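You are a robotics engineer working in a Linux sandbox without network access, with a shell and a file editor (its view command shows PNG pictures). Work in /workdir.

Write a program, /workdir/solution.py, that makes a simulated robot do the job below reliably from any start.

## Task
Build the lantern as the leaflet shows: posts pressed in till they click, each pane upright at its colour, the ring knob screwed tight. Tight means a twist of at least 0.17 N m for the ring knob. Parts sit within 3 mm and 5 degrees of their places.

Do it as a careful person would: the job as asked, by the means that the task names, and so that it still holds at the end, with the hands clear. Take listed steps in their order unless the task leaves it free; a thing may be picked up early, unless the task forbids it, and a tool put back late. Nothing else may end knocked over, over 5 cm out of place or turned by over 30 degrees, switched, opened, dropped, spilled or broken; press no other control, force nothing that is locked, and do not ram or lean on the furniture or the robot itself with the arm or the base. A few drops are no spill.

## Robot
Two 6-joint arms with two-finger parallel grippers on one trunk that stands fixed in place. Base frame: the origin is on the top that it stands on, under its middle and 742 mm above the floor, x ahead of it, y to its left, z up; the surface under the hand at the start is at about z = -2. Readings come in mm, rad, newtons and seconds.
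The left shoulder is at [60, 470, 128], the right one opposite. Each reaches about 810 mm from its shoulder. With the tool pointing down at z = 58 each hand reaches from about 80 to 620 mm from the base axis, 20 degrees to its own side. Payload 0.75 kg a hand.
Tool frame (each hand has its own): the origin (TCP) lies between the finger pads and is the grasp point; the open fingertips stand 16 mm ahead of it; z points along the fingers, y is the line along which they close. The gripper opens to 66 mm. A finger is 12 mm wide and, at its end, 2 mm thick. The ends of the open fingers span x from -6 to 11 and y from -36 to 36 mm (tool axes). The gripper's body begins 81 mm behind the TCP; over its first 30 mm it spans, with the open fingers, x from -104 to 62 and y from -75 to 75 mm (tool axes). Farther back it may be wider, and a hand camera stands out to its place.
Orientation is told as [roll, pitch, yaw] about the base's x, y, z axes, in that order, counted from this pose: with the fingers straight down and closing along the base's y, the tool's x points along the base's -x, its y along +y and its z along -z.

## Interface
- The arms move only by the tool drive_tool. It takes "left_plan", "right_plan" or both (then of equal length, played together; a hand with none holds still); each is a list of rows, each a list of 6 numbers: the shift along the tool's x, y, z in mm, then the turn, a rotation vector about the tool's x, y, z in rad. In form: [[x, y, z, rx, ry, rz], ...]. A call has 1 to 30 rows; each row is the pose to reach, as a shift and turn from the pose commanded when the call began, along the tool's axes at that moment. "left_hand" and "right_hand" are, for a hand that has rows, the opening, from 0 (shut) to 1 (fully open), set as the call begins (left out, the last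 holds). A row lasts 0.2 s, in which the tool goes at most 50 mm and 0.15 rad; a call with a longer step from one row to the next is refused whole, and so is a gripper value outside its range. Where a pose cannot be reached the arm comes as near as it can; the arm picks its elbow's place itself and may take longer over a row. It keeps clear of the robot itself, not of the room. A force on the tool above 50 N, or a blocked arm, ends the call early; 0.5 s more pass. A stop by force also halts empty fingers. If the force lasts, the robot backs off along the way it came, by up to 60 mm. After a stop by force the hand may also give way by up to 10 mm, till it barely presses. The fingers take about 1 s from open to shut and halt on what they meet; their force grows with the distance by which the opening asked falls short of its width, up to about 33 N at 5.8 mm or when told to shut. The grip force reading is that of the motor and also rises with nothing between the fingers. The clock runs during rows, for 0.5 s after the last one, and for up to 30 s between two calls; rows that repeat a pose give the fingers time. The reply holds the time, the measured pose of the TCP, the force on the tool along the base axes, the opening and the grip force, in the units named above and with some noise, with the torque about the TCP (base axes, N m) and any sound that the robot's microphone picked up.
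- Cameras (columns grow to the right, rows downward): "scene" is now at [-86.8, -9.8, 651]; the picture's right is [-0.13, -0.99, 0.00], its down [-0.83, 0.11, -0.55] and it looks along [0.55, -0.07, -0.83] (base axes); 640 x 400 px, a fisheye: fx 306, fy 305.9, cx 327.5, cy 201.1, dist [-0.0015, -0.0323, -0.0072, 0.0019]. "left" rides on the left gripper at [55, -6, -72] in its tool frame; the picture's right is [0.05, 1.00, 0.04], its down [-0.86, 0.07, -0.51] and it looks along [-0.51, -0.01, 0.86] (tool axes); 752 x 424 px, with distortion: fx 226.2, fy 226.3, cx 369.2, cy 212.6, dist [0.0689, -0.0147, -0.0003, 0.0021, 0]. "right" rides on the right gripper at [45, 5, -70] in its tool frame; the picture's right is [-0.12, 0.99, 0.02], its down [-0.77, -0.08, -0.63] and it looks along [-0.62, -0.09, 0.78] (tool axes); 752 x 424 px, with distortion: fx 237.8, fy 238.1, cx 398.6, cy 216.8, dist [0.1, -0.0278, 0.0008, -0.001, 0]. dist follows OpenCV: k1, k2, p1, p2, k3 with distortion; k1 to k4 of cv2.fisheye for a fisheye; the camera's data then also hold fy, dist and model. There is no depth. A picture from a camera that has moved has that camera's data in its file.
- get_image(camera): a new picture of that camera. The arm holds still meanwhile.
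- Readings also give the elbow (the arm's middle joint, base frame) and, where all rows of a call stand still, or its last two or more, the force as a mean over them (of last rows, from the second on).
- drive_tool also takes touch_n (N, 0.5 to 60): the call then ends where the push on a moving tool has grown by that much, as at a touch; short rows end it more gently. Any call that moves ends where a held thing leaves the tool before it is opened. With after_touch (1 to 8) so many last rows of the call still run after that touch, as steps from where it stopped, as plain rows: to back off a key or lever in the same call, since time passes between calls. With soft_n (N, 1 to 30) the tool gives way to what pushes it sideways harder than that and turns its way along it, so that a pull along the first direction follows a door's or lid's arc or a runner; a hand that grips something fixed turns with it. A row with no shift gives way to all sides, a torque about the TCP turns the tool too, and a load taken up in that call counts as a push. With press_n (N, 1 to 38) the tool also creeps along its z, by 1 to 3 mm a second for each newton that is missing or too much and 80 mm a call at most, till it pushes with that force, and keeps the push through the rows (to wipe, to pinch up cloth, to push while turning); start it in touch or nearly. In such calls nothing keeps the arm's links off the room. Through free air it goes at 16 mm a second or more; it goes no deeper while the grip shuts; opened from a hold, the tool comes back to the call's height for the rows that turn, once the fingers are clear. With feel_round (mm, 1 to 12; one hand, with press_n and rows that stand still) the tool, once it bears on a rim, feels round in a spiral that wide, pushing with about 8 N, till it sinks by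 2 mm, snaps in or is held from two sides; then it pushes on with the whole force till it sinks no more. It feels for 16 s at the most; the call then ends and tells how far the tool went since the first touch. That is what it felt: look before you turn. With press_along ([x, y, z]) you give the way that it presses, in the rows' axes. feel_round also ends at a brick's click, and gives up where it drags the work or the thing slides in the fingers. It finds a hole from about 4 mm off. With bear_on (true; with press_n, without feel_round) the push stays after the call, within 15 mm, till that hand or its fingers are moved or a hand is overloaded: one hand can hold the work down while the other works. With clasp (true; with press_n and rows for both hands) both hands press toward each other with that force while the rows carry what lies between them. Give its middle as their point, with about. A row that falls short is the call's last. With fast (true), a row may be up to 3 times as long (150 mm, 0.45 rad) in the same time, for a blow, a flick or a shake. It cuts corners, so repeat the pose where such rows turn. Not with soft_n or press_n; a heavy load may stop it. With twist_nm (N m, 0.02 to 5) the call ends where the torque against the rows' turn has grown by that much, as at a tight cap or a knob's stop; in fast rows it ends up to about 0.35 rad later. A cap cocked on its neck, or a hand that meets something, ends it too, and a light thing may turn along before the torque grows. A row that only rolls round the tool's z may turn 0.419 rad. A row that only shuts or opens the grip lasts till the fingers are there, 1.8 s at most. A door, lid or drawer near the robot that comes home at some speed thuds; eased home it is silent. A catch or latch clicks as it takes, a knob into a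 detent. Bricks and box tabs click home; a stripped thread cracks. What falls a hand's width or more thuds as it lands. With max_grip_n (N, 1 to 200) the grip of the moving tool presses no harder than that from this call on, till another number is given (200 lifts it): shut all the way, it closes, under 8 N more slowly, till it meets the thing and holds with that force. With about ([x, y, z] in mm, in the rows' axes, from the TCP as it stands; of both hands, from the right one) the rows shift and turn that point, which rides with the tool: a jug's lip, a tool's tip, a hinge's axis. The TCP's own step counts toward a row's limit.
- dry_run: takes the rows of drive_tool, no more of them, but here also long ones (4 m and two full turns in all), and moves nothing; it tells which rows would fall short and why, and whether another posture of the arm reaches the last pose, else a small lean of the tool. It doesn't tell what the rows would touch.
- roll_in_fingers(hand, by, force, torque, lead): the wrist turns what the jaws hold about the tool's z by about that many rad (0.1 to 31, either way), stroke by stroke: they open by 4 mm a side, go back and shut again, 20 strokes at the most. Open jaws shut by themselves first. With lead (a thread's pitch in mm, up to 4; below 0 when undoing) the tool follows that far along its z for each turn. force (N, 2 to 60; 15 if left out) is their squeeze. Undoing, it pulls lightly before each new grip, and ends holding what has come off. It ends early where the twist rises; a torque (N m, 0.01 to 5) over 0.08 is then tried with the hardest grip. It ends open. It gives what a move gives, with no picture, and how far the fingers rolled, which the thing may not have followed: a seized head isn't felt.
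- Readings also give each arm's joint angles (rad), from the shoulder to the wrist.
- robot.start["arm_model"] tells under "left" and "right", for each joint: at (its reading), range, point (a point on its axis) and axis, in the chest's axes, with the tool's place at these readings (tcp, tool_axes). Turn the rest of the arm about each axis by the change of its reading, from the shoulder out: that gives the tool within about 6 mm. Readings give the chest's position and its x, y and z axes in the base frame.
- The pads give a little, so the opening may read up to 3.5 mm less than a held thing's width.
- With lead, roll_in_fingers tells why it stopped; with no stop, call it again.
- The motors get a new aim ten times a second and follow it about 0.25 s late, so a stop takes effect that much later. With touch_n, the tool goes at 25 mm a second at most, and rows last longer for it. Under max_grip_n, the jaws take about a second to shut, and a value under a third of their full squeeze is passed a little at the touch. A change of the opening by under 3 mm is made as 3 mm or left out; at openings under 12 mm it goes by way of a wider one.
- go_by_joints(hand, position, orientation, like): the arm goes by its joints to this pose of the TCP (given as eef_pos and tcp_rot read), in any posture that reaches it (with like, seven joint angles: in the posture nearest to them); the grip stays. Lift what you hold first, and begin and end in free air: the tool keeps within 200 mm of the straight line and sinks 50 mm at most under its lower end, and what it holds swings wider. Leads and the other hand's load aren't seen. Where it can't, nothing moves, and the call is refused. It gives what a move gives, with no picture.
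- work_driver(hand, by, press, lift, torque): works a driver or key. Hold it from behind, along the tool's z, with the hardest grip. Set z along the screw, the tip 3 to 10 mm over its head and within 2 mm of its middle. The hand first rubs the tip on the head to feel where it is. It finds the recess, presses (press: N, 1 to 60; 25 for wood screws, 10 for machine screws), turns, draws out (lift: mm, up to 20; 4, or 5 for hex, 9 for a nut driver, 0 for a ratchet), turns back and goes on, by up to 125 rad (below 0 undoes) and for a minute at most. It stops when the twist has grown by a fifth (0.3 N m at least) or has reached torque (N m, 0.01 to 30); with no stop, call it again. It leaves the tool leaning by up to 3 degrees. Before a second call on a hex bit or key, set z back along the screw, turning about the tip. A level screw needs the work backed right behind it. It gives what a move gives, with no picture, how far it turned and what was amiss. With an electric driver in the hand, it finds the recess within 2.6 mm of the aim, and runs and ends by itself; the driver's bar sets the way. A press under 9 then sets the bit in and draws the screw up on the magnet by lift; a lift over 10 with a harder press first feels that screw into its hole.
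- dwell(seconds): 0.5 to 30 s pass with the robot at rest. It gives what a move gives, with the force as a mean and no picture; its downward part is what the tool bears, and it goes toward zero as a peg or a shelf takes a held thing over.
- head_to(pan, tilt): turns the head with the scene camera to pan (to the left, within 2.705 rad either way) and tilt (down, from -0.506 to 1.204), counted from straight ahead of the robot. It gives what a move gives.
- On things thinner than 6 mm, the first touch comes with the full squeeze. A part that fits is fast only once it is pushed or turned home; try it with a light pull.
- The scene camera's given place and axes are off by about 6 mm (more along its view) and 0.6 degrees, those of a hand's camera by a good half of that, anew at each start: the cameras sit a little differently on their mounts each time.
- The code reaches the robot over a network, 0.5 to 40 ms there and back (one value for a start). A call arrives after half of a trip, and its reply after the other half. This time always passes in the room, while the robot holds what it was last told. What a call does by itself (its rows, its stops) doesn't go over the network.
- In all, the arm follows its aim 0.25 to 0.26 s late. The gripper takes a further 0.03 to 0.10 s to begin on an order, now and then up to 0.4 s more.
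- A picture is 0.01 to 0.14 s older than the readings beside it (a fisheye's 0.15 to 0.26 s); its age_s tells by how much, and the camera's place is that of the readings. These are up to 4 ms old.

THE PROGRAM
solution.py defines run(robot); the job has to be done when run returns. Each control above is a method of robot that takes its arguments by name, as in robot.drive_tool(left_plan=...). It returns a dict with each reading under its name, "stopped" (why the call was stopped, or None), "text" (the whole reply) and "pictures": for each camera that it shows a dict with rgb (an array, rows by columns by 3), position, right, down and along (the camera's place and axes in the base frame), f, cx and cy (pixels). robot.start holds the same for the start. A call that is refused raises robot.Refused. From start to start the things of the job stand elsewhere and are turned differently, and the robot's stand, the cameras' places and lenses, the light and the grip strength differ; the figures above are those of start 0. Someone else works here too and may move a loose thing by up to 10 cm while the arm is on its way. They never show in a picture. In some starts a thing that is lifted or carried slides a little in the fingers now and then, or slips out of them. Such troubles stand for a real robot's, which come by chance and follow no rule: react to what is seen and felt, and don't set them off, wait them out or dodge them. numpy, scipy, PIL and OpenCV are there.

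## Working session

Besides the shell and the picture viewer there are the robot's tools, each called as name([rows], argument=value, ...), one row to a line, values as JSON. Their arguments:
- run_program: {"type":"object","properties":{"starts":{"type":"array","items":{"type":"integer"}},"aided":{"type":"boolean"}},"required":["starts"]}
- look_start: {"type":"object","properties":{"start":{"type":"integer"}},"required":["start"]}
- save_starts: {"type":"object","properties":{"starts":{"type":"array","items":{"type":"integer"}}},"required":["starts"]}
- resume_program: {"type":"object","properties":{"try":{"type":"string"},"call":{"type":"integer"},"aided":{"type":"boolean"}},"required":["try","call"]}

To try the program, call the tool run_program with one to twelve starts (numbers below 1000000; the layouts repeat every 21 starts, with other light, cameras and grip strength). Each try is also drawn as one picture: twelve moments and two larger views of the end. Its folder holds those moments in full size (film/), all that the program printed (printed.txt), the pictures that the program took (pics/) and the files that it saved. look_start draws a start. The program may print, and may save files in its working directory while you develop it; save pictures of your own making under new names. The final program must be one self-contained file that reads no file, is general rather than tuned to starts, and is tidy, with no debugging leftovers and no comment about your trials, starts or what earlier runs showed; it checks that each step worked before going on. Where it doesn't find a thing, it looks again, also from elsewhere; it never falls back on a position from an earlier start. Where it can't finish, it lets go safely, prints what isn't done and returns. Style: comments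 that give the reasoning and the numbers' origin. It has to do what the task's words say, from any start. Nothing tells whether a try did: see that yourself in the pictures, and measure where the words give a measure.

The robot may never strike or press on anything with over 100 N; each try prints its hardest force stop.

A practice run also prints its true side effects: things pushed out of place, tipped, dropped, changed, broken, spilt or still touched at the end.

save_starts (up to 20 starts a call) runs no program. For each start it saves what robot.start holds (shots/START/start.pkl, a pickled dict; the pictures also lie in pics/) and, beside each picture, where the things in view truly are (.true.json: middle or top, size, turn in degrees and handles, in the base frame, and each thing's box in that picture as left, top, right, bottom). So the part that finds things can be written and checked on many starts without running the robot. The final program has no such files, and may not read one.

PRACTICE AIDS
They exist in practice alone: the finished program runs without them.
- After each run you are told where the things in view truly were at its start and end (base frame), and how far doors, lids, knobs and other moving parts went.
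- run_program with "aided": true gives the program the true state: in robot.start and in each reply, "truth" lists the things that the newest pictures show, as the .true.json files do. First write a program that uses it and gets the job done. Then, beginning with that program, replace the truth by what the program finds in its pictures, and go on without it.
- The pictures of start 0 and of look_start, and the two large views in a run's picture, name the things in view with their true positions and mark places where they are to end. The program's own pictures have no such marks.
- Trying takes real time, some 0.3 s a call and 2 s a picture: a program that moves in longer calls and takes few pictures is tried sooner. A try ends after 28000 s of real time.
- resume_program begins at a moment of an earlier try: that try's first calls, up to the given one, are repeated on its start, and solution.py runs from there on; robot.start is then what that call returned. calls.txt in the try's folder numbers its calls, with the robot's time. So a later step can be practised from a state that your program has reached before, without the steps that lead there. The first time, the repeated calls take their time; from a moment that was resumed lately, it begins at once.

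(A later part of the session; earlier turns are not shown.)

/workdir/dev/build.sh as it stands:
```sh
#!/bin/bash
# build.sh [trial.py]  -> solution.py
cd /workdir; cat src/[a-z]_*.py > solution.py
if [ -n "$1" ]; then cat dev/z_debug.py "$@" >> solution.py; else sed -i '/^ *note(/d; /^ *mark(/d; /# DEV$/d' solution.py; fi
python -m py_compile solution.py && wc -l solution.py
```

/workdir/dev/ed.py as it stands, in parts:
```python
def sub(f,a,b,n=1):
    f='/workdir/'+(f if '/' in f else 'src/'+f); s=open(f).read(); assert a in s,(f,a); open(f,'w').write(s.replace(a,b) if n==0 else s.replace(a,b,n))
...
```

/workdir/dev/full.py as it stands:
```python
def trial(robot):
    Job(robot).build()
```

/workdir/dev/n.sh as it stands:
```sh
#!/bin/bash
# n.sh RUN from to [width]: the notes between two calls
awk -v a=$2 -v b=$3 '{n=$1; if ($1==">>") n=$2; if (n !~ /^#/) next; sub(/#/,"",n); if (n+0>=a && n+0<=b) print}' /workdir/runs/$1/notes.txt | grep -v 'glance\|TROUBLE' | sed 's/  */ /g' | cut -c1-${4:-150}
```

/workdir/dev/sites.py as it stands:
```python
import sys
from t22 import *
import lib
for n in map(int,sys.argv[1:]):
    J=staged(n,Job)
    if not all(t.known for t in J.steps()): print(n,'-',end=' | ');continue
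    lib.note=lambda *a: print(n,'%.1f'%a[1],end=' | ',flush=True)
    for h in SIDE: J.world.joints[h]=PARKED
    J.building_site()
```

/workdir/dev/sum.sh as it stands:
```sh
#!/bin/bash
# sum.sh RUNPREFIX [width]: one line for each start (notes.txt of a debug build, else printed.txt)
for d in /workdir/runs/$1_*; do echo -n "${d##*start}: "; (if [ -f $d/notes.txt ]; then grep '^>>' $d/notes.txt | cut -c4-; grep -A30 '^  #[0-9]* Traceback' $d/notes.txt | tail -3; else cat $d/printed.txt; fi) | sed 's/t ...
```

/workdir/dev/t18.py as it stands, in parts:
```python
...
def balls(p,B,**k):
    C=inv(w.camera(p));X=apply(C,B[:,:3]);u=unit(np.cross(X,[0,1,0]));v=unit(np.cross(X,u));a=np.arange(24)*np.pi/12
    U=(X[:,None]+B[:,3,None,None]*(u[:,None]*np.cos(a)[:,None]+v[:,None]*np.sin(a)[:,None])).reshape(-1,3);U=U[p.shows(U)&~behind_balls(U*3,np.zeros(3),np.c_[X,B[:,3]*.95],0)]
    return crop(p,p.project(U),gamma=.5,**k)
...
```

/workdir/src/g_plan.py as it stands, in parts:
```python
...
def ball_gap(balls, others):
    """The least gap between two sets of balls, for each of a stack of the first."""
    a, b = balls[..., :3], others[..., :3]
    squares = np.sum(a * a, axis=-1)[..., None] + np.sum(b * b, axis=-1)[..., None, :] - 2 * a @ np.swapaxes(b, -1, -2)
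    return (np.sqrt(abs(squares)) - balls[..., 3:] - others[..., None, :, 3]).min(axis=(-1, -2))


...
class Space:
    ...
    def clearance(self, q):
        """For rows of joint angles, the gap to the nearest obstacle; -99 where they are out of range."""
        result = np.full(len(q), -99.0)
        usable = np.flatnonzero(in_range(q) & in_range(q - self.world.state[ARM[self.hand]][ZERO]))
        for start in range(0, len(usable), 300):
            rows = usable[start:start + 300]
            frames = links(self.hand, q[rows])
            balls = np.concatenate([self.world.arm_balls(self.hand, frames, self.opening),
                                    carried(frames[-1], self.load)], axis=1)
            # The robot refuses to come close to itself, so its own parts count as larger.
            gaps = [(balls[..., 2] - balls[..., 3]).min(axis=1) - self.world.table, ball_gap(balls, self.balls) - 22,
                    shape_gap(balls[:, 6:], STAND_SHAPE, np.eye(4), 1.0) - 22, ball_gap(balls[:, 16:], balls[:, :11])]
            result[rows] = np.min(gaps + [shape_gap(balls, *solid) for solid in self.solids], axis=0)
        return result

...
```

```bash
cd /workdir; grep -n "hand_balls\|def arm_balls\|def standing_arm" -A3 src/[c-m]*.py | head -80; cat dev/ed.py; ls; ls runs 2>/dev/null | tail -3
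```

```text
src/e_world.py:165:    def arm_balls(self, hand, frames, opening):
src/e_world.py-166-        parts = [carried(frames[link], balls) for link, balls in LINK_BALLS.items()]
src/e_world.py:167:        parts.append(carried(frames[-1], hand_balls(opening, place_of(self.lens(hand)))))
src/e_world.py-168-        return np.concatenate(parts, axis=-2)
src/e_world.py-169-
src/e_world.py-170-    def posture(self, hand, q=None):
--
src/e_world.py:174:    def standing_arm(self, hand, q, opening):
src/e_world.py-175-        return self.arm_balls(hand, links(hand, self.posture(hand, q)), opening)
src/e_world.py-176-
src/e_world.py-177-    # -- Seeing
def sub(f,a,b,n=1):
    f='/workdir/'+(f if '/' in f else 'src/'+f); s=open(f).read(); assert a in s,(f,a); open(f,'w').write(s.replace(a,b) if n==0 else s.replace(a,b,n))
def between(f,a,b,new):
    f='/workdir/'+(f if '/' in f else 'src/'+f); s=open(f).read(); i=s.index(a); k=s.index(b,i+1) if b else len(s); open(f,'w').write(s[:i]+new+s[k:])
__pycache__
dev
pics
runs
shots
solution.py
src
start0
v
025_start82
025_start83
025_start86
```

```bash
cd /workdir/dev; cat > e_tmp.py <<'E'
from ed import *
sub('g_plan.py',"ball_gap(balls[:, 16:], balls[:, :11])]","ball_gap(balls[:, 16:], balls[:, :11]) + 14]")
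E
python e_tmp.py; ./build.sh dev/full.py; timeout 550 python sites.py 6 10 8 14 18
```

```text
2442 solution.py
6 3.6 | 10 4.1 | 8 1.5 | 14 2.7 | 18 1.5 | 
```

```bash
cd /workdir/dev; timeout 570 python sites.py 0 1 3 4 5 7 9 11 12 13 15 16 17 19 20
```

```text
0 0.8 | 1 0.0 | 3 0.4 | 4 1.2 | 5 0.0 | 7 1.4 | 9 2.8 | 11 1.3 | 12 0.8 | 13 1.8 | 15 1.4 | 16 0.9 | 17 0.0 | 19 1.1 | 20 0.8 | 
```

run_program(starts=[87,88,89,90,91,92,93,94,95,96,97,98])

```text
start 87: the program ran to its end; ended at 1603 s after 851 calls; force stops 0; side effects: none; picture: runs/026_start87/film.png
truly, at the start (base frame, mm): lantern base middle [211.0, -162.0, 11.0], turned -72.0 degrees; lantern candle middle [211.0, 55.0, 29.0], turned 5.0 degrees; green pane middle [426.0, -147.0, 78.0], turned 9.0 degrees; yellow pane middle [448.0, -285.0, 78.0], turned 9.0 degrees; blue pane middle [440.0, -239.0, 78.0], turned 9.0 degrees; red pane middle [433.0, -193.0, 78.0], turned 9.0 degrees; top frame middle [113.0, 255.0, 0.0], turned 107.0 degrees; copper roof middle [453.0, -465.0, 35.0], turned 90.0 degrees; corner post middle [420.0, 292.0, 93.0], turned 83.0 degrees; corner post middle [414.0, 244.0, 93.0], turned 83.0 degrees; corner post middle [408.0, 196.0, 93.0], turned 83.0 degrees; corner post middle [402.0, 147.0, 93.0], turned 83.0 degrees; ring knob middle [315.0, 210.0, 3.0], turned 12.0 degrees; post holder middle [411.0, 220.0, 5.0], turned -97.0 degrees; pane holder middle [437.0, -218.0, 8.0], turned -81.0 degrees; lantern leaflet middle [628.0, 51.0, 135.0], turned -80.0 degrees
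truly, at the end (base frame, mm): lantern base middle [195.0, -166.0, 11.0], turned -67.0 degrees; green pane middle [252.0, -141.0, 94.0], turned 113.0 degrees; yellow pane middle [138.0, -191.0, 94.0], turned -67.0 degrees; blue pane middle [171.0, -109.0, 94.0], turned -157.0 degrees; red pane middle [220.0, -223.0, 94.0], turned 23.0 degrees; top frame middle [195.0, -166.0, 180.0], turned -67.0 degrees; copper roof middle [196.0, -166.0, 221.0], turned -68.0 degrees; corner post middle [228.0, -85.0, 93.0], turned 113.0 degrees; corner post middle [114.0, -134.0, 93.0], turned 112.0 degrees; corner post middle [277.0, -199.0, 93.0], turned 24.0 degrees; corner post middle [163.0, -248.0, 93.0], turned 112.0 degrees; ring knob middle [196.0, -166.0, 281.0], turned 79.0 degrees

start 88: the program ran to its end; ended at 1429 s after 755 calls; force stops 0; side effects: none; picture: runs/026_start88/film.png
truly, at the start (base frame, mm): lantern base middle [247.0, -42.0, 15.0], turned 0.0 degrees; lantern candle middle [237.0, 91.0, 34.0], turned 95.0 degrees; green pane middle [288.0, -191.0, 82.0], turned 17.0 degrees; yellow pane middle [301.0, -235.0, 82.0], turned 17.0 degrees; blue pane middle [315.0, -279.0, 82.0], turned 17.0 degrees; red pane middle [328.0, -323.0, 82.0], turned 17.0 degrees; top frame middle [213.0, 301.0, 5.0], turned -91.0 degrees; copper roof middle [271.0, -479.0, 39.0], turned -178.0 degrees; corner post middle [437.0, 101.0, 97.0], turned 89.0 degrees; corner post middle [436.0, 53.0, 97.0], turned 7.0 degrees; corner post middle [435.0, 4.0, 97.0], turned 96.0 degrees; corner post middle [434.0, -44.0, 97.0], turned 89.0 degrees; ring knob middle [318.0, 118.0, 7.0], turned 16.0 degrees; post holder middle [435.0,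 29.0, 10.0], turned -91.0 degrees; pane holder middle [309.0, -259.0, 13.0], turned -73.0 degrees; lantern leaflet middle [604.0, -185.0, 135.0], turned -92.0 degrees
truly, at the end (base frame, mm): lantern base middle [195.0, -79.0, 15.0], turned 3.0 degrees; green pane middle [192.0, -18.0, 98.0], turned 3.0 degrees; blue pane middle [133.0, -82.0, 98.0], turned 93.0 degrees; red pane middle [256.0, -76.0, 98.0], turned 93.0 degrees; top frame middle [195.0, -80.0, 184.0], turned -177.0 degrees; copper roof middle [196.0, -79.0, 224.0], turned 93.0 degrees; corner post middle [130.0, -21.0, 98.0], turned -178.0 degrees; corner post middle [253.0, -15.0, 98.0], turned 3.0 degrees; corner post middle [136.0, -144.0, 98.0], turned 3.0 degrees; corner post middle [259.0, -137.0, 98.0], turned -87.0 degrees; ring knob middle [196.0, -79.0, 283.0], turned -59.0 degrees; pane holder middle [309.0, -259.0, 13.0], turned -73.0 degrees

start 89: the program ran to its end; ended at 1326 s after 721 calls; force stops 0; side effects: none; picture: runs/026_start89/film.png
truly, at the start (base frame, mm): lantern base middle [201.0, -107.0, 9.0], turned -177.0 degrees; lantern candle middle [304.0, 47.0, 26.0], turned 134.0 degrees; green pane middle [376.0, -233.0, 70.0], turned -2.0 degrees; yellow pane middle [374.0, -275.0, 70.0], turned -2.0 degrees; blue pane middle [373.0, -317.0, 70.0], turned -2.0 degrees; red pane middle [371.0, -359.0, 70.0], turned -2.0 degrees; top frame middle [270.0, 265.0, 0.0], turned 9.0 degrees; copper roof middle [339.0, -587.0, 31.0], turned -21.0 degrees; corner post middle [397.0, 125.0, 84.0], turned -170.0 degrees; corner post middle [400.0, 81.0, 84.0], turned 93.0 degrees; corner post middle [402.0, 36.0, 84.0], turned 93.0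 degrees; corner post middle [404.0, -8.0, 84.0], turned 93.0 degrees; ring knob middle [231.0, 79.0, 2.0], turned -86.0 degrees; post holder middle [401.0, 59.0, 5.0], turned -87.0 degrees; lantern leaflet middle [560.0, -125.0, 123.0], turned -93.0 degrees; pane holder middle [373.0, -298.0, 7.0], turned -92.0 degrees
truly, at the end (base frame, mm): lantern base middle [202.0, -107.0, 9.0], turned -178.0 degrees; yellow pane middle [199.0, -51.0, 85.0], turned 2.0 degrees; blue pane middle [258.0, -106.0, 85.0], turned -88.0 degrees; red pane middle [146.0, -110.0, 85.0], turned 92.0 degrees; top frame middle [201.0, -107.0, 164.0], turned 2.0 degrees; copper roof middle [201.0, -107.0, 201.0], turned 1.0 degrees; corner post middle [260.0, -161.0, 85.0], turned -178.0 degrees; corner post middle [147.0, -166.0, 85.0], turned 92.0 degrees; corner post middle [256.0, -49.0, 85.0], turned 92.0 degrees; corner post middle [143.0, -53.0, 85.0], turned -88.0 degrees; ring knob middle [201.0, -107.0, 255.0], turned -76.0 degrees; pane holder middle [373.0, -298.0, 7.0], turned -92.0 degrees

start 90: the program ran to its end; ended at 362 s after 132 calls; force stops 0; side effects: none; picture: runs/026_start90/film.png
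truly, at the start (base frame, mm): lantern base middle [277.0, 7.0, 15.0], turned 169.0 degrees; lantern candle middle [115.0, 57.0, 33.0], turned 125.0 degrees; green pane middle [288.0, -306.0, 81.0], turned 176.0 degrees; yellow pane middle [294.0, -219.0, 81.0], turned -4.0 degrees; blue pane middle [291.0, -261.0, 81.0], turned -4.0 degrees; red pane middle [297.0, -174.0, 81.0], turned 176.0 degrees; top frame middle [279.0, 410.0, 5.0], turned 7.0 degrees; copper roof middle [62.0, -233.0, 39.0], turned 152.0 degrees; corner post middle [455.0, 238.0, 96.0], turned -25.0 degrees; corner post middle [435.0, 195.0, 96.0], turned -124.0 degrees; corner post middle [415.0, 152.0, 96.0], turned -24.0 degrees; corner post middle [395.0, 109.0, 96.0], turned 65.0 degrees; ring knob middle [284.0, 178.0, 8.0], turned 120.0 degrees; lantern leaflet middle [540.0, -96.0, 141.0], turned -103.0 degrees; post holder middle [425.0, 174.0, 10.0], turned -115.0 degrees; pane holder middle [293.0, -240.0, 13.0], turned -94.0 degrees
truly, at the end (base frame, mm): lantern base middle [277.0, 7.0, 15.0], turned 169.0 degrees; lantern candle middle [115.0, 57.0, 33.0], turned 125.0 degrees; green pane middle [288.0, -306.0, 81.0], turned 176.0 degrees; yellow pane middle [294.0, -219.0, 81.0], turned -4.0 degrees; blue pane middle [291.0, -261.0, 81.0], turned -4.0 degrees; red pane middle [297.0, -174.0, 81.0], turned 176.0 degrees; top frame middle [279.0, 410.0, 5.0], turned 7.0 degrees; copper roof middle [62.0, -233.0, 39.0], turned 152.0 degrees; corner post middle [455.0, 238.0, 96.0], turned -25.0 degrees; corner post middle [435.0, 195.0, 96.0], turned -124.0 degrees; corner post middle [415.0, 152.0, 96.0], turned -24.0 degrees; corner post middle [395.0, 109.0, 96.0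], turned 65.0 degrees; ring knob middle [284.0, 178.0, 8.0], turned 120.0 degrees; pane holder middle [293.0, -240.0, 13.0], turned -94.0 degrees

start 91: the program ran to its end; ended at 1501 s after 812 calls; force stops 0; side effects: none; picture: runs/026_start91/film.png
truly, at the start (base frame, mm): lantern base middle [286.0, -24.0, 7.0], turned -178.0 degrees; lantern candle middle [364.0, 225.0, 24.0], turned -31.0 degrees; green pane middle [345.0, -250.0, 70.0], turned -5.0 degrees; yellow pane middle [341.0, -293.0, 70.0], turned -5.0 degrees; blue pane middle [348.0, -206.0, 70.0], turned -5.0 degrees; red pane middle [352.0, -162.0, 70.0], turned -5.0 degrees; top frame middle [181.0, 298.0, -3.0], turned -123.0 degrees; copper roof middle [269.0, -518.0, 30.0], turned 59.0 degrees; corner post middle [435.0, 273.0, 85.0], turned 101.0 degrees; corner post middle [444.0, 228.0, 85.0], turned 99.0 degrees; corner post middle [453.0, 183.0, 85.0], turned 3.0 degrees; corner post middle [462.0, 139.0, 85.0], turned 101.0 degrees; ring knob middle [282.0, 116.0, 0.0], turned -69.0 degrees; post holder middle [449.0, 206.0, 2.0], turned -79.0 degrees; pane holder middle [346.0, -230.0, 5.0], turned -95.0 degrees; lantern leaflet middle [627.0, -88.0, 124.0], turned -90.0 degrees
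truly, at the end (base frame, mm): lantern base middle [184.0, -41.0, 7.0], turned 178.0 degrees; yellow pane middle [187.0, 18.0, 86.0], turned -2.0 degrees; blue pane middle [243.0, -42.0, 86.0], turned -92.0 degrees; red pane middle [126.0, -39.0, 86.0], turned -92.0 degrees; top frame middle [184.0, -41.0, 167.0], turned -93.0 degrees; copper roof middle [185.0, -41.0, 205.0], turned 86.0 degrees; corner post middle [241.0, -101.0, 85.0], turned 88.0 degrees; corner post middle [124.0, -97.0, 85.0], turned 87.0 degrees; corner post middle [245.0, 15.0, 85.0], turned 88.0 degrees; corner post middle [128.0, 20.0, 85.0], turned 88.0 degrees; ring knob middle [185.0, -41.0, 261.0], turned -129.0 degrees; pane holder middle [346.0, -230.0, 5.0], turned -95.0 degrees

start 92: the program ran to its end; ended at 1560 s after 834 calls; force stops 0; side effects: none; picture: runs/026_start92/film.png
truly, at the start (base frame, mm): lantern base middle [291.0, -37.0, 17.0], turned -29.0 degrees; lantern candle middle [168.0, -169.0, 34.0], turned 101.0 degrees; green pane middle [311.0, -232.0, 81.0], turned -40.0 degrees; yellow pane middle [228.0, -331.0, 81.0], turned -40.0 degrees; blue pane middle [256.0, -297.0, 81.0], turned -40.0 degrees; red pane middle [285.0, -263.0, 81.0], turned -40.0 degrees; top frame middle [266.0, 358.0, 7.0], turned -77.0 degrees; copper roof middle [305.0, -523.0, 40.0], turned 132.0 degrees; corner post middle [453.0, 242.0, 96.0], turned 81.0 degrees; corner post middle [442.0, 197.0, 96.0], turned -5.0 degrees; corner post middle [431.0, 151.0, 96.0], turned -13.0 degrees; corner post middle [420.0, 106.0, 96.0], turned 76.0 degrees; ring knob middle [304.0, 119.0, 9.0], turned -10.0 degrees; post holder middle [436.0, 174.0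, 12.0], turned -104.0 degrees; pane holder middle [269.0, -282.0, 15.0], turned -130.0 degrees; lantern leaflet middle [559.0, -139.0, 142.0], turned -101.0 degrees
truly, at the end (base frame, mm): lantern base middle [197.0, -99.0, 17.0], turned -25.0 degrees; green pane middle [222.0, -45.0, 97.0], turned 155.0 degrees; blue pane middle [143.0, -74.0, 97.0], turned -115.0 degrees; top frame middle [197.0, -99.0, 179.0], turned 65.0 degrees; copper roof middle [196.0, -99.0, 218.0], turned -114.0 degrees; corner post middle [168.0, -20.0, 96.0], turned 65.0 degrees; corner post middle [275.0, -70.0, 96.0], turned 65.0 degrees; corner post middle [118.0, -128.0, 96.0], turned -24.0 degrees; ring knob middle [196.0, -99.0, 274.0], turned 72.0 degrees; pane holder middle [267.0, -288.0, 15.0], turned -127.0 degrees

start 93: the program ran to its end; ended at 1590 s after 827 calls; force stops 0; side effects: none; picture: runs/026_start93/film.png
truly, at the start (base frame, mm): lantern base middle [279.0, -49.0, 17.0], turned -92.0 degrees; lantern candle middle [463.0, -74.0, 36.0], turned -139.0 degrees; green pane middle [456.0, 130.0, 85.0], turned -24.0 degrees; yellow pane middle [436.0, 87.0, 85.0], turned -24.0 degrees; blue pane middle [495.0, 217.0, 85.0], turned -24.0 degrees; red pane middle [475.0, 173.0, 85.0], turned -24.0 degrees; top frame middle [299.0, 352.0, 6.0], turned 48.0 degrees; copper roof middle [152.0, -264.0, 41.0], turned 147.0 degrees; corner post middle [371.0, -265.0, 101.0], turned 62.0 degrees; corner post middle [350.0, -310.0, 101.0], turned 63.0 degrees; corner post middle [330.0, -355.0, 101.0], turned -113.0 degrees; corner post middle [309.0, -400.0, 101.0], turned -118.0 degrees; ring knob middle [255.0, 138.0, 9.0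], turned 28.0 degrees; pane holder middle [465.0, 150.0, 15.0], turned -114.0 degrees; lantern leaflet middle [584.0, -135.0, 123.0], turned -100.0 degrees; post holder middle [340.0, -332.0, 11.0], turned -115.0 degrees
truly, at the end (base frame, mm): lantern base middle [203.0, 111.0, 17.0], turned -91.0 degrees; yellow pane middle [140.0, 111.0, 102.0], turned -91.0 degrees; red pane middle [202.0, 48.0, 102.0], turned -1.0 degrees; top frame middle [204.0, 110.0, 190.0], turned -2.0 degrees; copper roof middle [204.0, 111.0, 231.0], turned -93.0 degrees; corner post middle [139.0, 49.0, 101.0], turned 179.0 degrees; corner post middle [265.0, 46.0, 101.0], turned 88.0 degrees; corner post middle [142.0, 175.0, 101.0], turned -91.0 degrees; ring knob middle [204.0, 111.0, 292.0], turned -32.0 degrees; post holder middle [340.0, -332.0, 11.0], turned -115.0 degrees

start 94: the program ran to its end; ended at 1591 s after 824 calls; force stops 0; side effects: none; picture: runs/026_start94/film.png
truly, at the start (base frame, mm): lantern base middle [371.0, 17.0, 18.0], turned -80.0 degrees; lantern candle middle [186.0, -87.0, 37.0], turned 180.0 degrees; green pane middle [451.0, -212.0, 87.0], turned -3.0 degrees; yellow pane middle [448.0, -260.0, 87.0], turned -3.0 degrees; blue pane middle [455.0, -115.0, 87.0], turned -3.0 degrees; red pane middle [453.0, -164.0, 87.0], turned -3.0 degrees; top frame middle [279.0, 345.0, 7.0], turned -80.0 degrees; copper roof middle [203.0, -256.0, 43.0], turned 157.0 degrees; corner post middle [434.0, 377.0, 103.0], turned -90.0 degrees; corner post middle [432.0, 326.0, 103.0], turned 98.0 degrees; corner post middle [431.0, 276.0, 103.0], turned 88.0 degrees; corner post middle [429.0, 226.0, 103.0], turned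 88.0 degrees; ring knob middle [213.0, 193.0, 10.0], turned 137.0 degrees; pane holder middle [452.0, -190.0, 16.0], turned -93.0 degrees; post holder middle [432.0, 301.0, 12.0], turned -92.0 degrees; lantern leaflet middle [630.0, 33.0, 133.0], turned -84.0 degrees
truly, at the end (base frame, mm): lantern base middle [178.0, -99.0, 18.0], turned -54.0 degrees; green pane middle [230.0, -60.0, 104.0], turned 126.0 degrees; yellow pane middle [127.0, -136.0, 104.0], turned 126.0 degrees; blue pane middle [140.0, -47.0, 104.0], turned 36.0 degrees; top frame middle [178.0, -99.0, 193.0], turned 36.0 degrees; copper roof middle [179.0, -98.0, 236.0], turned -55.0 degrees; corner post middle [192.0, -9.0, 104.0], turned -144.0 degrees; corner post middle [88.0, -85.0, 104.0], turned 37.0 degrees; corner post middle [268.0, -112.0, 104.0], turned 127.0 degrees; corner post middle [164.0, -188.0, 104.0], turned 37.0 degrees; ring knob middle [179.0, -98.0, 297.0], turned -66.0 degrees; post holder middle [431.0, 301.0, 12.0], turned -92.0 degrees

start 95: the program ran to its end; ended at 1524 s after 833 calls; force stops 0; side effects: none; picture: runs/026_start95/film.png
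truly, at the start (base frame, mm): lantern base middle [346.0, -79.0, 13.0], turned 172.0 degrees; lantern candle middle [261.0, 88.0, 31.0], turned 74.0 degrees; green pane middle [321.0, -368.0, 78.0], turned -12.0 degrees; yellow pane middle [330.0, -324.0, 78.0], turned -12.0 degrees; blue pane middle [339.0, -280.0, 78.0], turned -12.0 degrees; red pane middle [348.0, -236.0, 78.0], turned -12.0 degrees; top frame middle [251.0, 392.0, 3.0], turned 176.0 degrees; copper roof middle [436.0, -516.0, 36.0], turned 168.0 degrees; corner post middle [356.0, 206.0, 93.0], turned -77.0 degrees; corner post middle [367.0, 160.0, 93.0], turned 103.0 degrees; corner post middle [377.0, 114.0, 93.0], turned -173.0 degrees; corner post middle [388.0, 68.0, 93.0], turned 103.0 degrees; ring knob middle [150.0, 126.0, 5.0], turned 78.0 degrees; post holder middle [372.0, 137.0, 8.0], turned -77.0 degrees; lantern leaflet middle [549.0, 69.0, 135.0], turned -87.0 degrees; pane holder middle [334.0, -304.0, 11.0], turned -102.0 degrees
truly, at the end (base frame, mm): lantern base middle [265.0, -102.0, 13.0], turned 169.0 degrees; green pane middle [254.0, -161.0, 94.0], turned 169.0 degrees; yellow pane middle [277.0, -43.0, 94.0], turned -11.0 degrees; red pane middle [207.0, -91.0, 94.0], turned -101.0 degrees; top frame middle [265.0, -102.0, 178.0], turned -11.0 degrees; copper roof middle [266.0, -101.0, 217.0], turned -12.0 degrees; corner post middle [313.0, -173.0, 93.0], turned -101.0 degrees; corner post middle [195.0, -150.0, 93.0], turned 78.0 degrees; corner post middle [336.0, -54.0, 93.0], turned -100.0 degrees; corner post middle [217.0, -32.0, 93.0], turned -101.0 degrees; ring knob middle [266.0, -101.0, 275.0], turned -138.0 degrees; pane holder middle [334.0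, -304.0, 11.0], turned -102.0 degrees

start 96: the program ran to its end; ended at 1435 s after 825 calls; force stops 1, the hardest at 54 N; side effects: none; picture: runs/026_start96/film.png
truly, at the start (base frame, mm): lantern base middle [138.0, -162.0, 13.0], turned -61.0 degrees; lantern candle middle [361.0, -58.0, 31.0], turned -134.0 degrees; green pane middle [411.0, -180.0, 79.0], turned -4.0 degrees; yellow pane middle [404.0, -272.0, 79.0], turned -4.0 degrees; blue pane middle [408.0, -226.0, 79.0], turned -4.0 degrees; red pane middle [415.0, -134.0, 79.0], turned -4.0 degrees; top frame middle [282.0, 418.0, 2.0], turned 39.0 degrees; copper roof middle [328.0, -485.0, 37.0], turned -63.0 degrees; corner post middle [363.0, 267.0, 94.0], turned 79.0 degrees; corner post middle [351.0, 220.0, 94.0], turned -15.0 degrees; corner post middle [339.0, 174.0, 94.0], turned 75.0 degrees; corner post middle [326.0, 128.0, 94.0], turned 75.0 degrees; ring knob middle [227.0, 97.0, 5.0], turned -27.0 degrees; pane holder middle [409.0, -205.0, 11.0], turned -94.0 degrees; post holder middle [345.0, 197.0, 7.0], turned -105.0 degrees; lantern leaflet middle [586.0, 149.0, 133.0], turned -83.0 degrees
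truly, at the end (base frame, mm): lantern base middle [141.0, -155.0, 13.0], turned -61.0 degrees; green pane middle [195.0, -125.0, 95.0], turned -61.0 degrees; blue pane middle [111.0, -102.0, 95.0], turned 29.0 degrees; top frame middle [142.0, -155.0, 180.0], turned 119.0 degrees; copper roof middle [141.0, -154.0, 221.0], turned 29.0 degrees; corner post middle [165.0, -71.0, 95.0], turned 119.0 degrees; corner post middle [58.0, -131.0, 95.0], turned -63.0 degrees; corner post middle [225.0, -178.0, 95.0], turned 119.0 degrees; ring knob middle [141.0, -154.0, 279.0], turned -25.0 degrees

start 97: the program ran to its end; ended at 1531 s after 777 calls; force stops 0; side effects: none; picture: runs/026_start97/film.png
truly, at the start (base frame, mm): lantern base middle [200.0, 105.0, 11.0], turned -34.0 degrees; lantern candle middle [298.0, -93.0, 29.0], turned 59.0 degrees; green pane middle [410.0, -167.0, 75.0], turned -5.0 degrees; yellow pane middle [414.0, -123.0, 75.0], turned -5.0 degrees; blue pane middle [419.0, -78.0, 75.0], turned -5.0 degrees; red pane middle [423.0, -34.0, 75.0], turned -5.0 degrees; top frame middle [333.0, 392.0, 1.0], turned -92.0 degrees; copper roof middle [264.0, -313.0, 34.0], turned 63.0 degrees; corner post middle [405.0, 247.0, 90.0], turned 80.0 degrees; corner post middle [397.0, 202.0, 90.0], turned -108.0 degrees; corner post middle [389.0, 156.0, 90.0], turned 168.0 degrees; corner post middle [380.0, 111.0, 90.0], turned 89.0 degrees; ring knob middle [190.0, 256.0, 3.0], turned -2.0 degrees; pane holder middle [416.0, -102.0, 9.0], turned -95.0 degrees; post holder middle [393.0, 179.0, 6.0], turned -100.0 degrees
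truly, at the end (base frame, mm): lantern base middle [164.0, -48.0, 11.0], turned -37.0 degrees; green pane middle [200.0, 0.0, 91.0], turned 143.0 degrees; blue pane middle [117.0, -12.0, 91.0], turned 53.0 degrees; red pane middle [212.0, -83.0, 91.0], turned 53.0 degrees; top frame middle [164.0, -48.0, 173.0], turned -127.0 degrees; copper roof middle [164.0, -48.0, 212.0], turned 52.0 degrees; corner post middle [152.0, 35.0, 90.0], turned 54.0 degrees; corner post middle [81.0, -60.0, 90.0], turned 53.0 degrees; corner post middle [247.0, -36.0, 90.0], turned -127.0 degrees; corner post middle [176.0, -130.0, 90.0], turned 143.0 degrees; ring knob middle [164.0, -48.0, 268.0], turned -104.0 degrees

start 98: the program ran to its end; ended at 1585 s after 876 calls; force stops 0; side effects: none; picture: runs/026_start98/film.png
truly, at the start (base frame, mm): lantern base middle [369.0, -6.0, 8.0], turned 92.0 degrees; lantern candle middle [206.0, -72.0, 27.0], turned 59.0 degrees; green pane middle [395.0, -260.0, 74.0], turned 5.0 degrees; yellow pane middle [391.0, -215.0, 74.0], turned 5.0 degrees; blue pane middle [402.0, -351.0, 74.0], turned 5.0 degrees; red pane middle [398.0, -305.0, 74.0], turned 5.0 degrees; top frame middle [207.0, 284.0, -2.0], turned -169.0 degrees; copper roof middle [107.0, -222.0, 32.0], turned -171.0 degrees; corner post middle [392.0, 288.0, 89.0], turned -92.0 degrees; corner post middle [397.0, 241.0, 89.0], turned 104.0 degrees; corner post middle [402.0, 194.0, 89.0], turned 96.0 degrees; corner post middle [408.0, 147.0, 89.0], turned -80.0 degrees; ring knob middle [222.0, 32.0, 1.0], turned 127.0 degrees; post holder middle [400.0, 218.0, 3.0], turned -84.0 degrees; pane holder middle [396.0, -285.0, 6.0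], turned -85.0 degrees; lantern leaflet middle [602.0, 7.0, 130.0], turned -82.0 degrees
truly, at the end (base frame, mm): lantern base middle [273.0, -103.0, 8.0], turned 103.0 degrees; green pane middle [215.0, -117.0, 90.0], turned -77.0 degrees; yellow pane middle [332.0, -88.0, 90.0], turned -77.0 degrees; blue pane middle [287.0, -162.0, 90.0], turned 13.0 degrees; red pane middle [259.0, -44.0, 90.0], turned -167.0 degrees; top frame middle [273.0, -103.0, 174.0], turned 103.0 degrees; copper roof middle [272.0, -103.0, 214.0], turned 12.0 degrees; corner post middle [346.0, -148.0, 89.0], turned -76.0 degrees; corner post middle [228.0, -176.0, 89.0], turned 103.0 degrees; corner post middle [318.0, -30.0, 89.0], turned 103.0 degrees; corner post middle [200.0, -58.0, 89.0], turned 13.0 degrees; ring knob middle [272.0, -103.0, 272.0], turned -5.0 degrees; pane holder middle [396.0, -285.0, 6.0], turned -85.0 degrees
```

```bash
cd /workdir/dev; ./sum.sh 026 260; echo; cat ../runs/026_start90/printed.txt | tail -30; ./n.sh 026_start90 0 200 200 | tail -70
```

```text
87: slide;slide;slide;slide;twist 0.51;off 1.5;off 1.0;BUILT;
88: slide;mv candle;#531 !the roof is not seen in the hand;twist 0.46;off 2.5;off 0.9;BUILT;
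89: #49 !the ring knob is not where it was;nfw-r;nfw-r;#550 !the ring knob is not where it was;twist 0.51;off 1.5;off 0.7;BUILT;
90: #59 !cannot tell the panes' colours;#73 !cannot tell the panes' colours;#85 !cannot tell the panes' colours;#97 !cannot tell the panes' colours;#108 !cannot tell the panes' colours;#120 !cannot tell the panes' colours;#131 !cannot tell the panes' colours;#131 
91: slide;#469 !the yellow pane is not seen in the hand;mv ring knob;#615 !the ring knob is not seen in the hand;twist 0.43;off 1.5;off 1.1;BUILT;
92: mv candle;slide;nfw-r;twist 0.47;off 1.1;BUILT;
93: mv ring knob;slide;#194 !the left arm was stopped: None;mv candle;twist 0.50;off 2.2;off 0.2;BUILT;
94: mv roof;mv candle;slide;nfw-r;nfw-r;#506 !the red pane does not go all the way down;twist 0.62;off 1.3;off 1.7;off 0.5;BUILT;
95: slide;mv candle;twist 0.53;off 2.2;off 1.2;BUILT;
96: nfw-r;#354 !the right arm was stopped: stopped in row 12 (right hand): the force on the tool passed its limit at 54 N (the readings are from after the stop); the commanded pose is now the measured one;twist 0.57;off 1.6;off 0.6;BUILT;
97: slide;slide;mv candle;#310 !the candle is not where it was;#313 looking for the candle;twist 0.52;off 0.7;BUILT;
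98: mv candle;mv ring knob;slide;#647 !the ring knob is not between the fingers;#657 !the ring knob is not between the fingers;#667 !the ring knob is not between the fingers;#677 !the ring knob is not between the fingers;twist 0.43;off 1.2;BUILT;

 #11 spotted base [276.04 4.89 -3.96] 0.72
 #11 spotted top frame [278.11 413.09 -3.9 ] 0.97
 #11 spotted candle [112.11 55.85 -4.1 ] 0.97
 #11 spotted post holder [425.38 174.49 -4.41] 0.92
 #11 spotted pane holder [ 292.39 -243.98 -4.84] 0.75
 #11 spotted roof [ 59.42 -238.49 -4.48] 0.86
 #11 spotted ring knob [260.59 164.52 12.66] 0.72
 #11 leaflet [439.47 -82.16 0. ] -103.74363575196425 [ 289.08 -697.05 0. ]
>> #59 trying again: cannot tell the panes' colours
>> #73 trying again: cannot tell the panes' colours
>> #85 trying again: cannot tell the panes' colours
>> #97 trying again: cannot tell the panes' colours
>> #108 trying again: cannot tell the panes' colours
>> #120 trying again: cannot tell the panes' colours
>> #131 trying again: cannot tell the panes' colours
>> #131 giving up: cannot tell the panes' colours
>> #132 NOT DONE: fitting the post 1, fitting the post 2, fitting the post 3, fitting the post 4, fitting the candle, fitting the pane, fitting the pane, fitting the pane, fitting the pane, fitting th
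```

```bash
cd /workdir; cat src/j_scout.py; cat dev/show.py; ls runs/026_start90/pics | head -80 | tr '\n' ' '
```

```text
# ----------------------------------------------------------------------------
# Keeping track of the kit
# ----------------------------------------------------------------------------

PARKED = np.array([0, -0.42, 1.5, 0, 1.8, 0])  # drawn in, with the fingertips 60 mm above the leaflet's top


class Scout(Body):
    def __init__(self, robot):
        super().__init__(robot)
        world = self.world
        self.base = self.part("base", BASE)
        self.posts = [self.part(f"post {n + 1}", POST, self.base) for n in range(4)]
        self.panes = [self.part("pane", PANE, self.base) for _ in range(4)]
        self.candle = self.part("candle", CANDLE, self.base, shift(z=BASE_TOP))
        self.frame = self.part("top frame", FRAME, self.base, shift(z=BASE_TOP + POST_HEIGHT))
        self.roof = self.part("roof", ROOF, self.frame, shift(z=FRAME_HEIGHT - ROOF_PLUG))
        self.knob = self.part("ring knob", KNOB, self.roof, shift(z=ROOF_TOP))
        self.post_holder = world.add("post holder", holder_shape(100, 40, 24))
        self.pane_holder = world.add("pane holder", holder_shape(88, 60, 30))
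        for holder, parts, slots in ((self.post_holder, self.posts, POST_SLOTS), (self.pane_holder, self.panes, PANE_SLOTS)):
            for part, slot in zip(parts, slots):
                part.parent, part.seat = holder, slot
        self.pan = None

    def part(self, name, kind, bed=None, home=None):
        thing = self.world.add(name, kind.shape)
        thing.kind, thing.bed, thing.home = kind, bed, home
        return thing

    def family(self, thing):
        """The thing and all that stands in it or on it."""
        return [thing] + [member for other in self.world.things if other.parent is thing for member in self.family(other)]

    def parked(self, hand):
        return norm(PARKED - self.world.posture(hand)) < 0.2

    def park(self, hand):
        """Takes the arm up and back, out of the other's way and of the head's view."""
        if not self.parked(hand):
            self.travel(hand, PARKED)

    def wake(self):
        """Learns from the fingers how the cameras sit, then draws both arms in and up, before anything is known."""
        world = self.world
        for hand in SIDE:
            self.see_fingers(self.pictures[hand])
        for hand in SIDE:
            start = world.posture(hand)
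            lifted = inverse(hand, shift(z=40) @ world.tool(hand))
            drawn_in = np.r_[start[0], PARKED[1:]]
            space = Space(world, hand)
            self.follow(hand, forward(hand, np.vstack([space.between(start, lifted, 30), space.between(lifted, drawn_in, 30)])))
            self.regain_aim(hand)
        for hand in SIDE:
            self.park(hand)
            self.see_fingers(self.snap(hand))

    def see_fingers(self, picture):
        world = self.world
        world.fingers.shape = fingers_shape(world.openings[picture.camera])
        world.put(world.fingers, picture.camera, np.eye(4), np.zeros(6))
        world.see(picture, world.fingers, 0.7)

    def overview(self, pan):
        if pan != self.pan:
            self.call("head_to", pan=pan, tilt=0.98)
            self.call("dwell", seconds=0.6)  # the fisheye's pictures are a quarter of a second old
            self.world.loosen(SCENE, doubt(0.7, 0.7, 0.1, 0.1))
            self.pan = pan
        return self.snap("scene")

    def spot(self, picture, thing, elsewhere=False):
        """Searches a picture for a thing on the table, if told to only away from where it was. Returns whether it is there."""
        world, family, heading = self.world, self.family(thing), yaw_of(thing.seat)
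        to_thing, before, guesses = inv(world.pose(thing)), world.beliefs(), []
        members = [(member.shape, sized(to_thing @ world.pose(member), 1 / world.scale)) for member in family[1:]]
        # A lantern in the making hides much of itself, and after a push it shows much the same side as before.
        eyes = apply(to_thing, place_of(world.camera(picture)) + disc(150, 0, 4)) if thing is self.base and members else []
        for member in family:
            member.known = False
        for lie in thing.kind.lies if thing.kind else [np.eye(4)]:
            period = 2 * np.pi / (1 if tilt_of(lie) > 0.1 else len(thing.kind.spins) if thing.kind else 2)
            for colour, edge, seat in likely_seats(world, picture, merged([(thing.shape, lie)] + members, eyes), world.scale, period)[:2]:
                # A holder that has been pushed aside still has its slots the same way round.
                seat = seat @ turn(z=period * np.round((heading - yaw_of(seat)) / period))
                if colour > 0.2 and not (elsewhere and norm(place_of(to_thing @ seat @ lie)[:2]) < 20):
                    guesses.append((colour * edge, seat, lie))
        # To the head, the knob is a few pixels across, and the panes' holder is seen through the panes.
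        least = {self.knob: 0.38, self.pane_holder: 0.5}.get(thing, 0.6) if picture.fisheye else 0.6
        for _, seat, lie in sorted(guesses, key=lambda guess: -guess[0]):
            world.put(thing, None, seat, doubt(6, 0.15, 0.15, 5), lie)
            for member in family[1:]:
                member.known = True
                world.loosen(member.states, doubt(1, 0.3, 1.2, 3) * (thing is not self.base))
            if world.see(picture, thing, least):
                note('spotted', thing.name, place_of(world.pose(thing)), '%.2f' % world.last[0])
                return True
        world.take_back(before)  # till it is found, the arms keep clear of where it was
        return False

    def find(self, things, doubted=()):
        """Searches for things with the head, turned several ways, and then with the hands' cameras.

        The head is not believed if it finds a doubted thing in its old place.
        """
        for hand in SIDE:
            self.park(hand)
        for pan in (0.0, -0.8, 0.8):
            picture = self.overview(pan)
            things = [thing for thing in things if not self.spot(picture, thing, thing in doubted)]
            if not self.world.leaflet.known:
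                self.spot_leaflet(picture)
            if not things:
                return
        for reach, heading, hand in itertools.product((240, 380), (0, 40, 80, 110), SIDE):
            waist = SHOULDER[hand] @ turn(z=SIDE[hand] * heading * DEG)
            goal = inverse(hand, waist @ shift(reach, 0, 210) @ aimed())
            if not self.world.held(hand) and Space(self.world, hand).clearance(goal[None])[0] > 30:
                self.travel(hand, goal)
                picture = self.snap(hand)
                things = [thing for thing in things if not self.spot(picture, thing)]
                if not things:
                    return
        raise Trouble("cannot find the " + ", ".join(thing.name for thing in things))

    def glance(self, doubted=()):
        """Checks with the head that all is still where it was, and searches for what is not."""
        world = self.world
        for hand in SIDE:
            self.park(hand)
        picture, lost = self.overview(0.0), list(doubted)
        for thing in world.things:
            if thing.scaled and thing.parent is None and thing not in lost:
                with world.supposing():
                    world.loosen(thing.states, doubt(2.5, 0.5, 0.3, 2))
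                    if not thing.known or world.see(picture, thing, 0.28) == 0:
                        lost.append(thing)
        if lost:
            print("looking for the", ", ".join(thing.name for thing in lost))
            self.find(lost, doubted)

    def spot_leaflet(self, picture):
        """The leaflet only has to be kept clear of, so the search alone places it well enough."""
        world = self.world
        guesses = [guess for size in (0.94, 0.98, 1.02, 1.06) for guess in likely_seats(world, picture, world.leaflet.shape, size, None)]
        world.put(world.leaflet, None, max(guesses, key=lambda guess: guess[0] * guess[1])[2], np.zeros(6))
        world.table_end = table_end(world, picture)
        note('leaflet', place_of(world.leaflet.seat), yaw_of(world.leaflet.seat) / DEG, place_of(world.table_end))

    def view(self, hand, things, focus, radius, already=0.0, taken=np.zeros((0, 4))):
        """Takes the hand's camera to a good view of the things round the focus, out of the room that is taken.

        Returns that view's sharpness.
        """
        if self.world.openings[hand] < FULL_OPENING - 5 and not self.world.held(hand):
            if Space(self.world, hand, FULL_OPENING).room(self.world.tool(hand)) < 5:
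                self.park(hand)
            self.grip(hand, FULL_OPENING)
        space = Space(self.world, hand)
        space.balls = np.vstack([space.balls, taken])
        for goal, gained in viewpoints(space, things, focus, radius, self.pictures[hand], already):
            try:
                self.travel(hand, goal)
                return gained
            except Trouble as trouble:
                print("looking from elsewhere:", trouble)
        raise Trouble(f"the {hand} camera cannot get a view")

    def survey(self):
        """Finds the kit, and learns each arm's errors by looking at the kit from several postures."""
        world = self.world
        self.wake()
        landmarks = [self.base, self.frame, self.candle, self.post_holder, self.pane_holder, self.roof]  # the most distinct first
        self.find(landmarks + [self.knob])
        for hand in SIDE:
            visited = [world.posture(hand)]
            for count in range(7):
                focus = place_of(world.pose(self.base))
                sight = aimed(RANDOM.uniform(-np.pi, np.pi, 600), RANDOM.uniform(0, 1, 600), RANDOM.uniform(-2, 2, 600))
                tools = pose(np.eye(3), focus) @ sight @ shift(z=-RANDOM.uniform(260, 380, 600)) @ turn(y=0.3) @ shift(-50, 0, 70)
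                goals = np.vstack([inverse(hand, tools[Space(world, hand).room(tools) > 60]), PARKED])
                fresh = norm(goals[:, None] - visited).min(axis=1)
                # Small steps at first, while the pictures' content can be foretold only roughly.
                visited.append(goals[np.argmin(abs(fresh - 0.4 * count - 0.4) + 9 * (fresh < 0.2))])
                self.travel(hand, visited[-1])
                picture = self.snap(hand)
                for thing in landmarks:
                    if gap(world.camera(picture), world.pose(thing))[0] < 520:
                        world.see(picture, thing, 0.7)
            self.park(hand)

    def name_panes(self):
        """Tells the panes apart by the colour of their top edges, seen from close by."""
        world, votes, gained = self.world, np.zeros((4, 4)), 0.0
        focus = place_of(world.on(self.pane_holder, shift(z=PANE_HEIGHT)))
        hand = min(SIDE, key=lambda hand: norm(place_of(SHOULDER[hand]) - focus))
        for attempt in range(5):
            gained = gained + self.view(hand, self.panes, focus, 70, gained)
            for pane in self.panes:
                world.loosen(pane.states, doubt(0.7, 0.1, 1, 0.7))
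            picture = self.snap(hand)
            seen = {thing: world.see(picture, thing) for thing in self.family(self.pane_holder)}
            for i, pane in enumerate(self.panes):
                rim = apply(world.pose(pane), vector(np.linspace(-48, 48, 20), 0, PANE_HEIGHT) * world.scale)
                in_camera = apply(inv(world.camera(picture)), rim)
                shown = picture.shows(in_camera) & ~world.hidden(picture, rim, pane) & bool(seen[pane])
                votes[i] += hue_votes(sample(picture.rgb, picture.project(in_camera)[None])[0][shown])
            order = votes.argmax(axis=1)
            if attempt and len(set(order)) == 4 and np.all(votes.max(axis=1) > 0.6 * votes.sum(axis=1) + 3):
                for pane, colour in zip(self.panes, order):
                    pane.name, pane.home = COLOURS[colour] + " pane", PANE_SEATS[COLOURS[colour]]
                return
        raise Trouble("cannot tell the panes' colours")


# show.py RUN [name] call call ... : pictures with the fitted edges; a name zooms in on that thing; -call shows it bare
from lib import *
r=Run(sys.argv[1]);A=sys.argv[2:];name=None;ims=[]
if not A[0].lstrip('-').isdigit(): name=A.pop(0)
size=(500,380) if name or len(A)>4 else (752,424)
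for c in A:
    i=r.bycall(abs(int(c)));p=r.pic(i);uv=[];cols=[];zoom=None;txt=f'{p.call} {p.camera}'
    for k,ok,m,n,s,(T,sc) in {f[1]:f[1:] for f in r.L['fits'] if f[0]==i}.values():
        th=r.w.things[k]
        if th.shape is None: continue
        P,_=r.w.visible_edges(p,th,T,sc);u=p.project(apply(T,P*sc));uv+=list(u);cols+=[(0,255,0) if ok else (0,0,255)]*len(u);txt+=f' {th.name[:6]} {m:.2f}'
        if name and name in th.name and len(u): zoom=u
    if name and zoom is None:
        th=[t for t in r.w.known() if name in t.name]
        if th: zoom=np.clip(p.project(apply(inv(r.w.camera(p))@r.w.pose(th[0]),th[0].shape.points*r.w.scale)),0,p.size)
    if zoom is None: zoom=np.array([[10,10],p.size-10.])
    lo,hi=zoom.min(0)-(20 if name else 10),zoom.max(0)+(20 if name else 10); ce=(lo+hi)/2; k=min(np.array(size)/(hi-lo))*(1 if p.camera=='scene' else -1)
    M=np.array([[k,0,size[0]/2-k*ce[0]],[0,k,size[1]/2-k*ce[1]]]); im=cv2.warpAffine((255*(p.rgb[...,::-1]/255)**.7).astype(np.uint8),M,size,flags=cv2.INTER_CUBIC)
    if int(c)>0:
        for u,col in zip(uv,cols): cv2.circle(im,tuple(np.round((M[:,:2]@u+M[:,2])*16).astype(int)),14,col,-1,cv2.LINE_AA,4)
    cv2.putText(im,txt,(4,14),0,.45,(0,255,255),1);ims.append(im)
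grid(ims,min(len(ims),3 if size[0]==500 else 2))
000_left.json 000_left.png 000_right.json 000_right.png 000_scene.json 000_scene.png 007_left.json 007_left.png 010_right.json 010_right.png 013_scene.json 013_scene.png 016_left.json 016_left.png 018_left.json 018_left.png 021_left.json 021_left.png 024_left.json 024_left.png 027_left.json 027_left.png 032_left.json 032_left.png 035_left.json 035_left.png 039_right.json 039_right.png 042_right.json 042_right.png 045_right.json 045_right.png 049_right.json 049_right.png 053_right.json 053_right.png 057_right.json 057_right.png 060_right.json 060_right.png 065_left.json 065_left.png 067_right.json 067_right.png 070_right.json 070_right.png 072_right.json 072_right.png 076_right.json 076_right.png 078_right.json 078_right.png 085_right.json 085_right.png 087_right.json 087_right.png 090_right.json 090_right.png 092_right.json 092_right.png 096_right.json 096_right.png 100_right.json 100_right.png 102_right.json 102_right.png 106_right.json 106_right.png 108_right.json 108_right.png 110_right.json 110_right.png 114_right.json 114_right.png 116_right.json 116_right.png 118_right.json 118_right.png 122_right.json 122_right.png 
```

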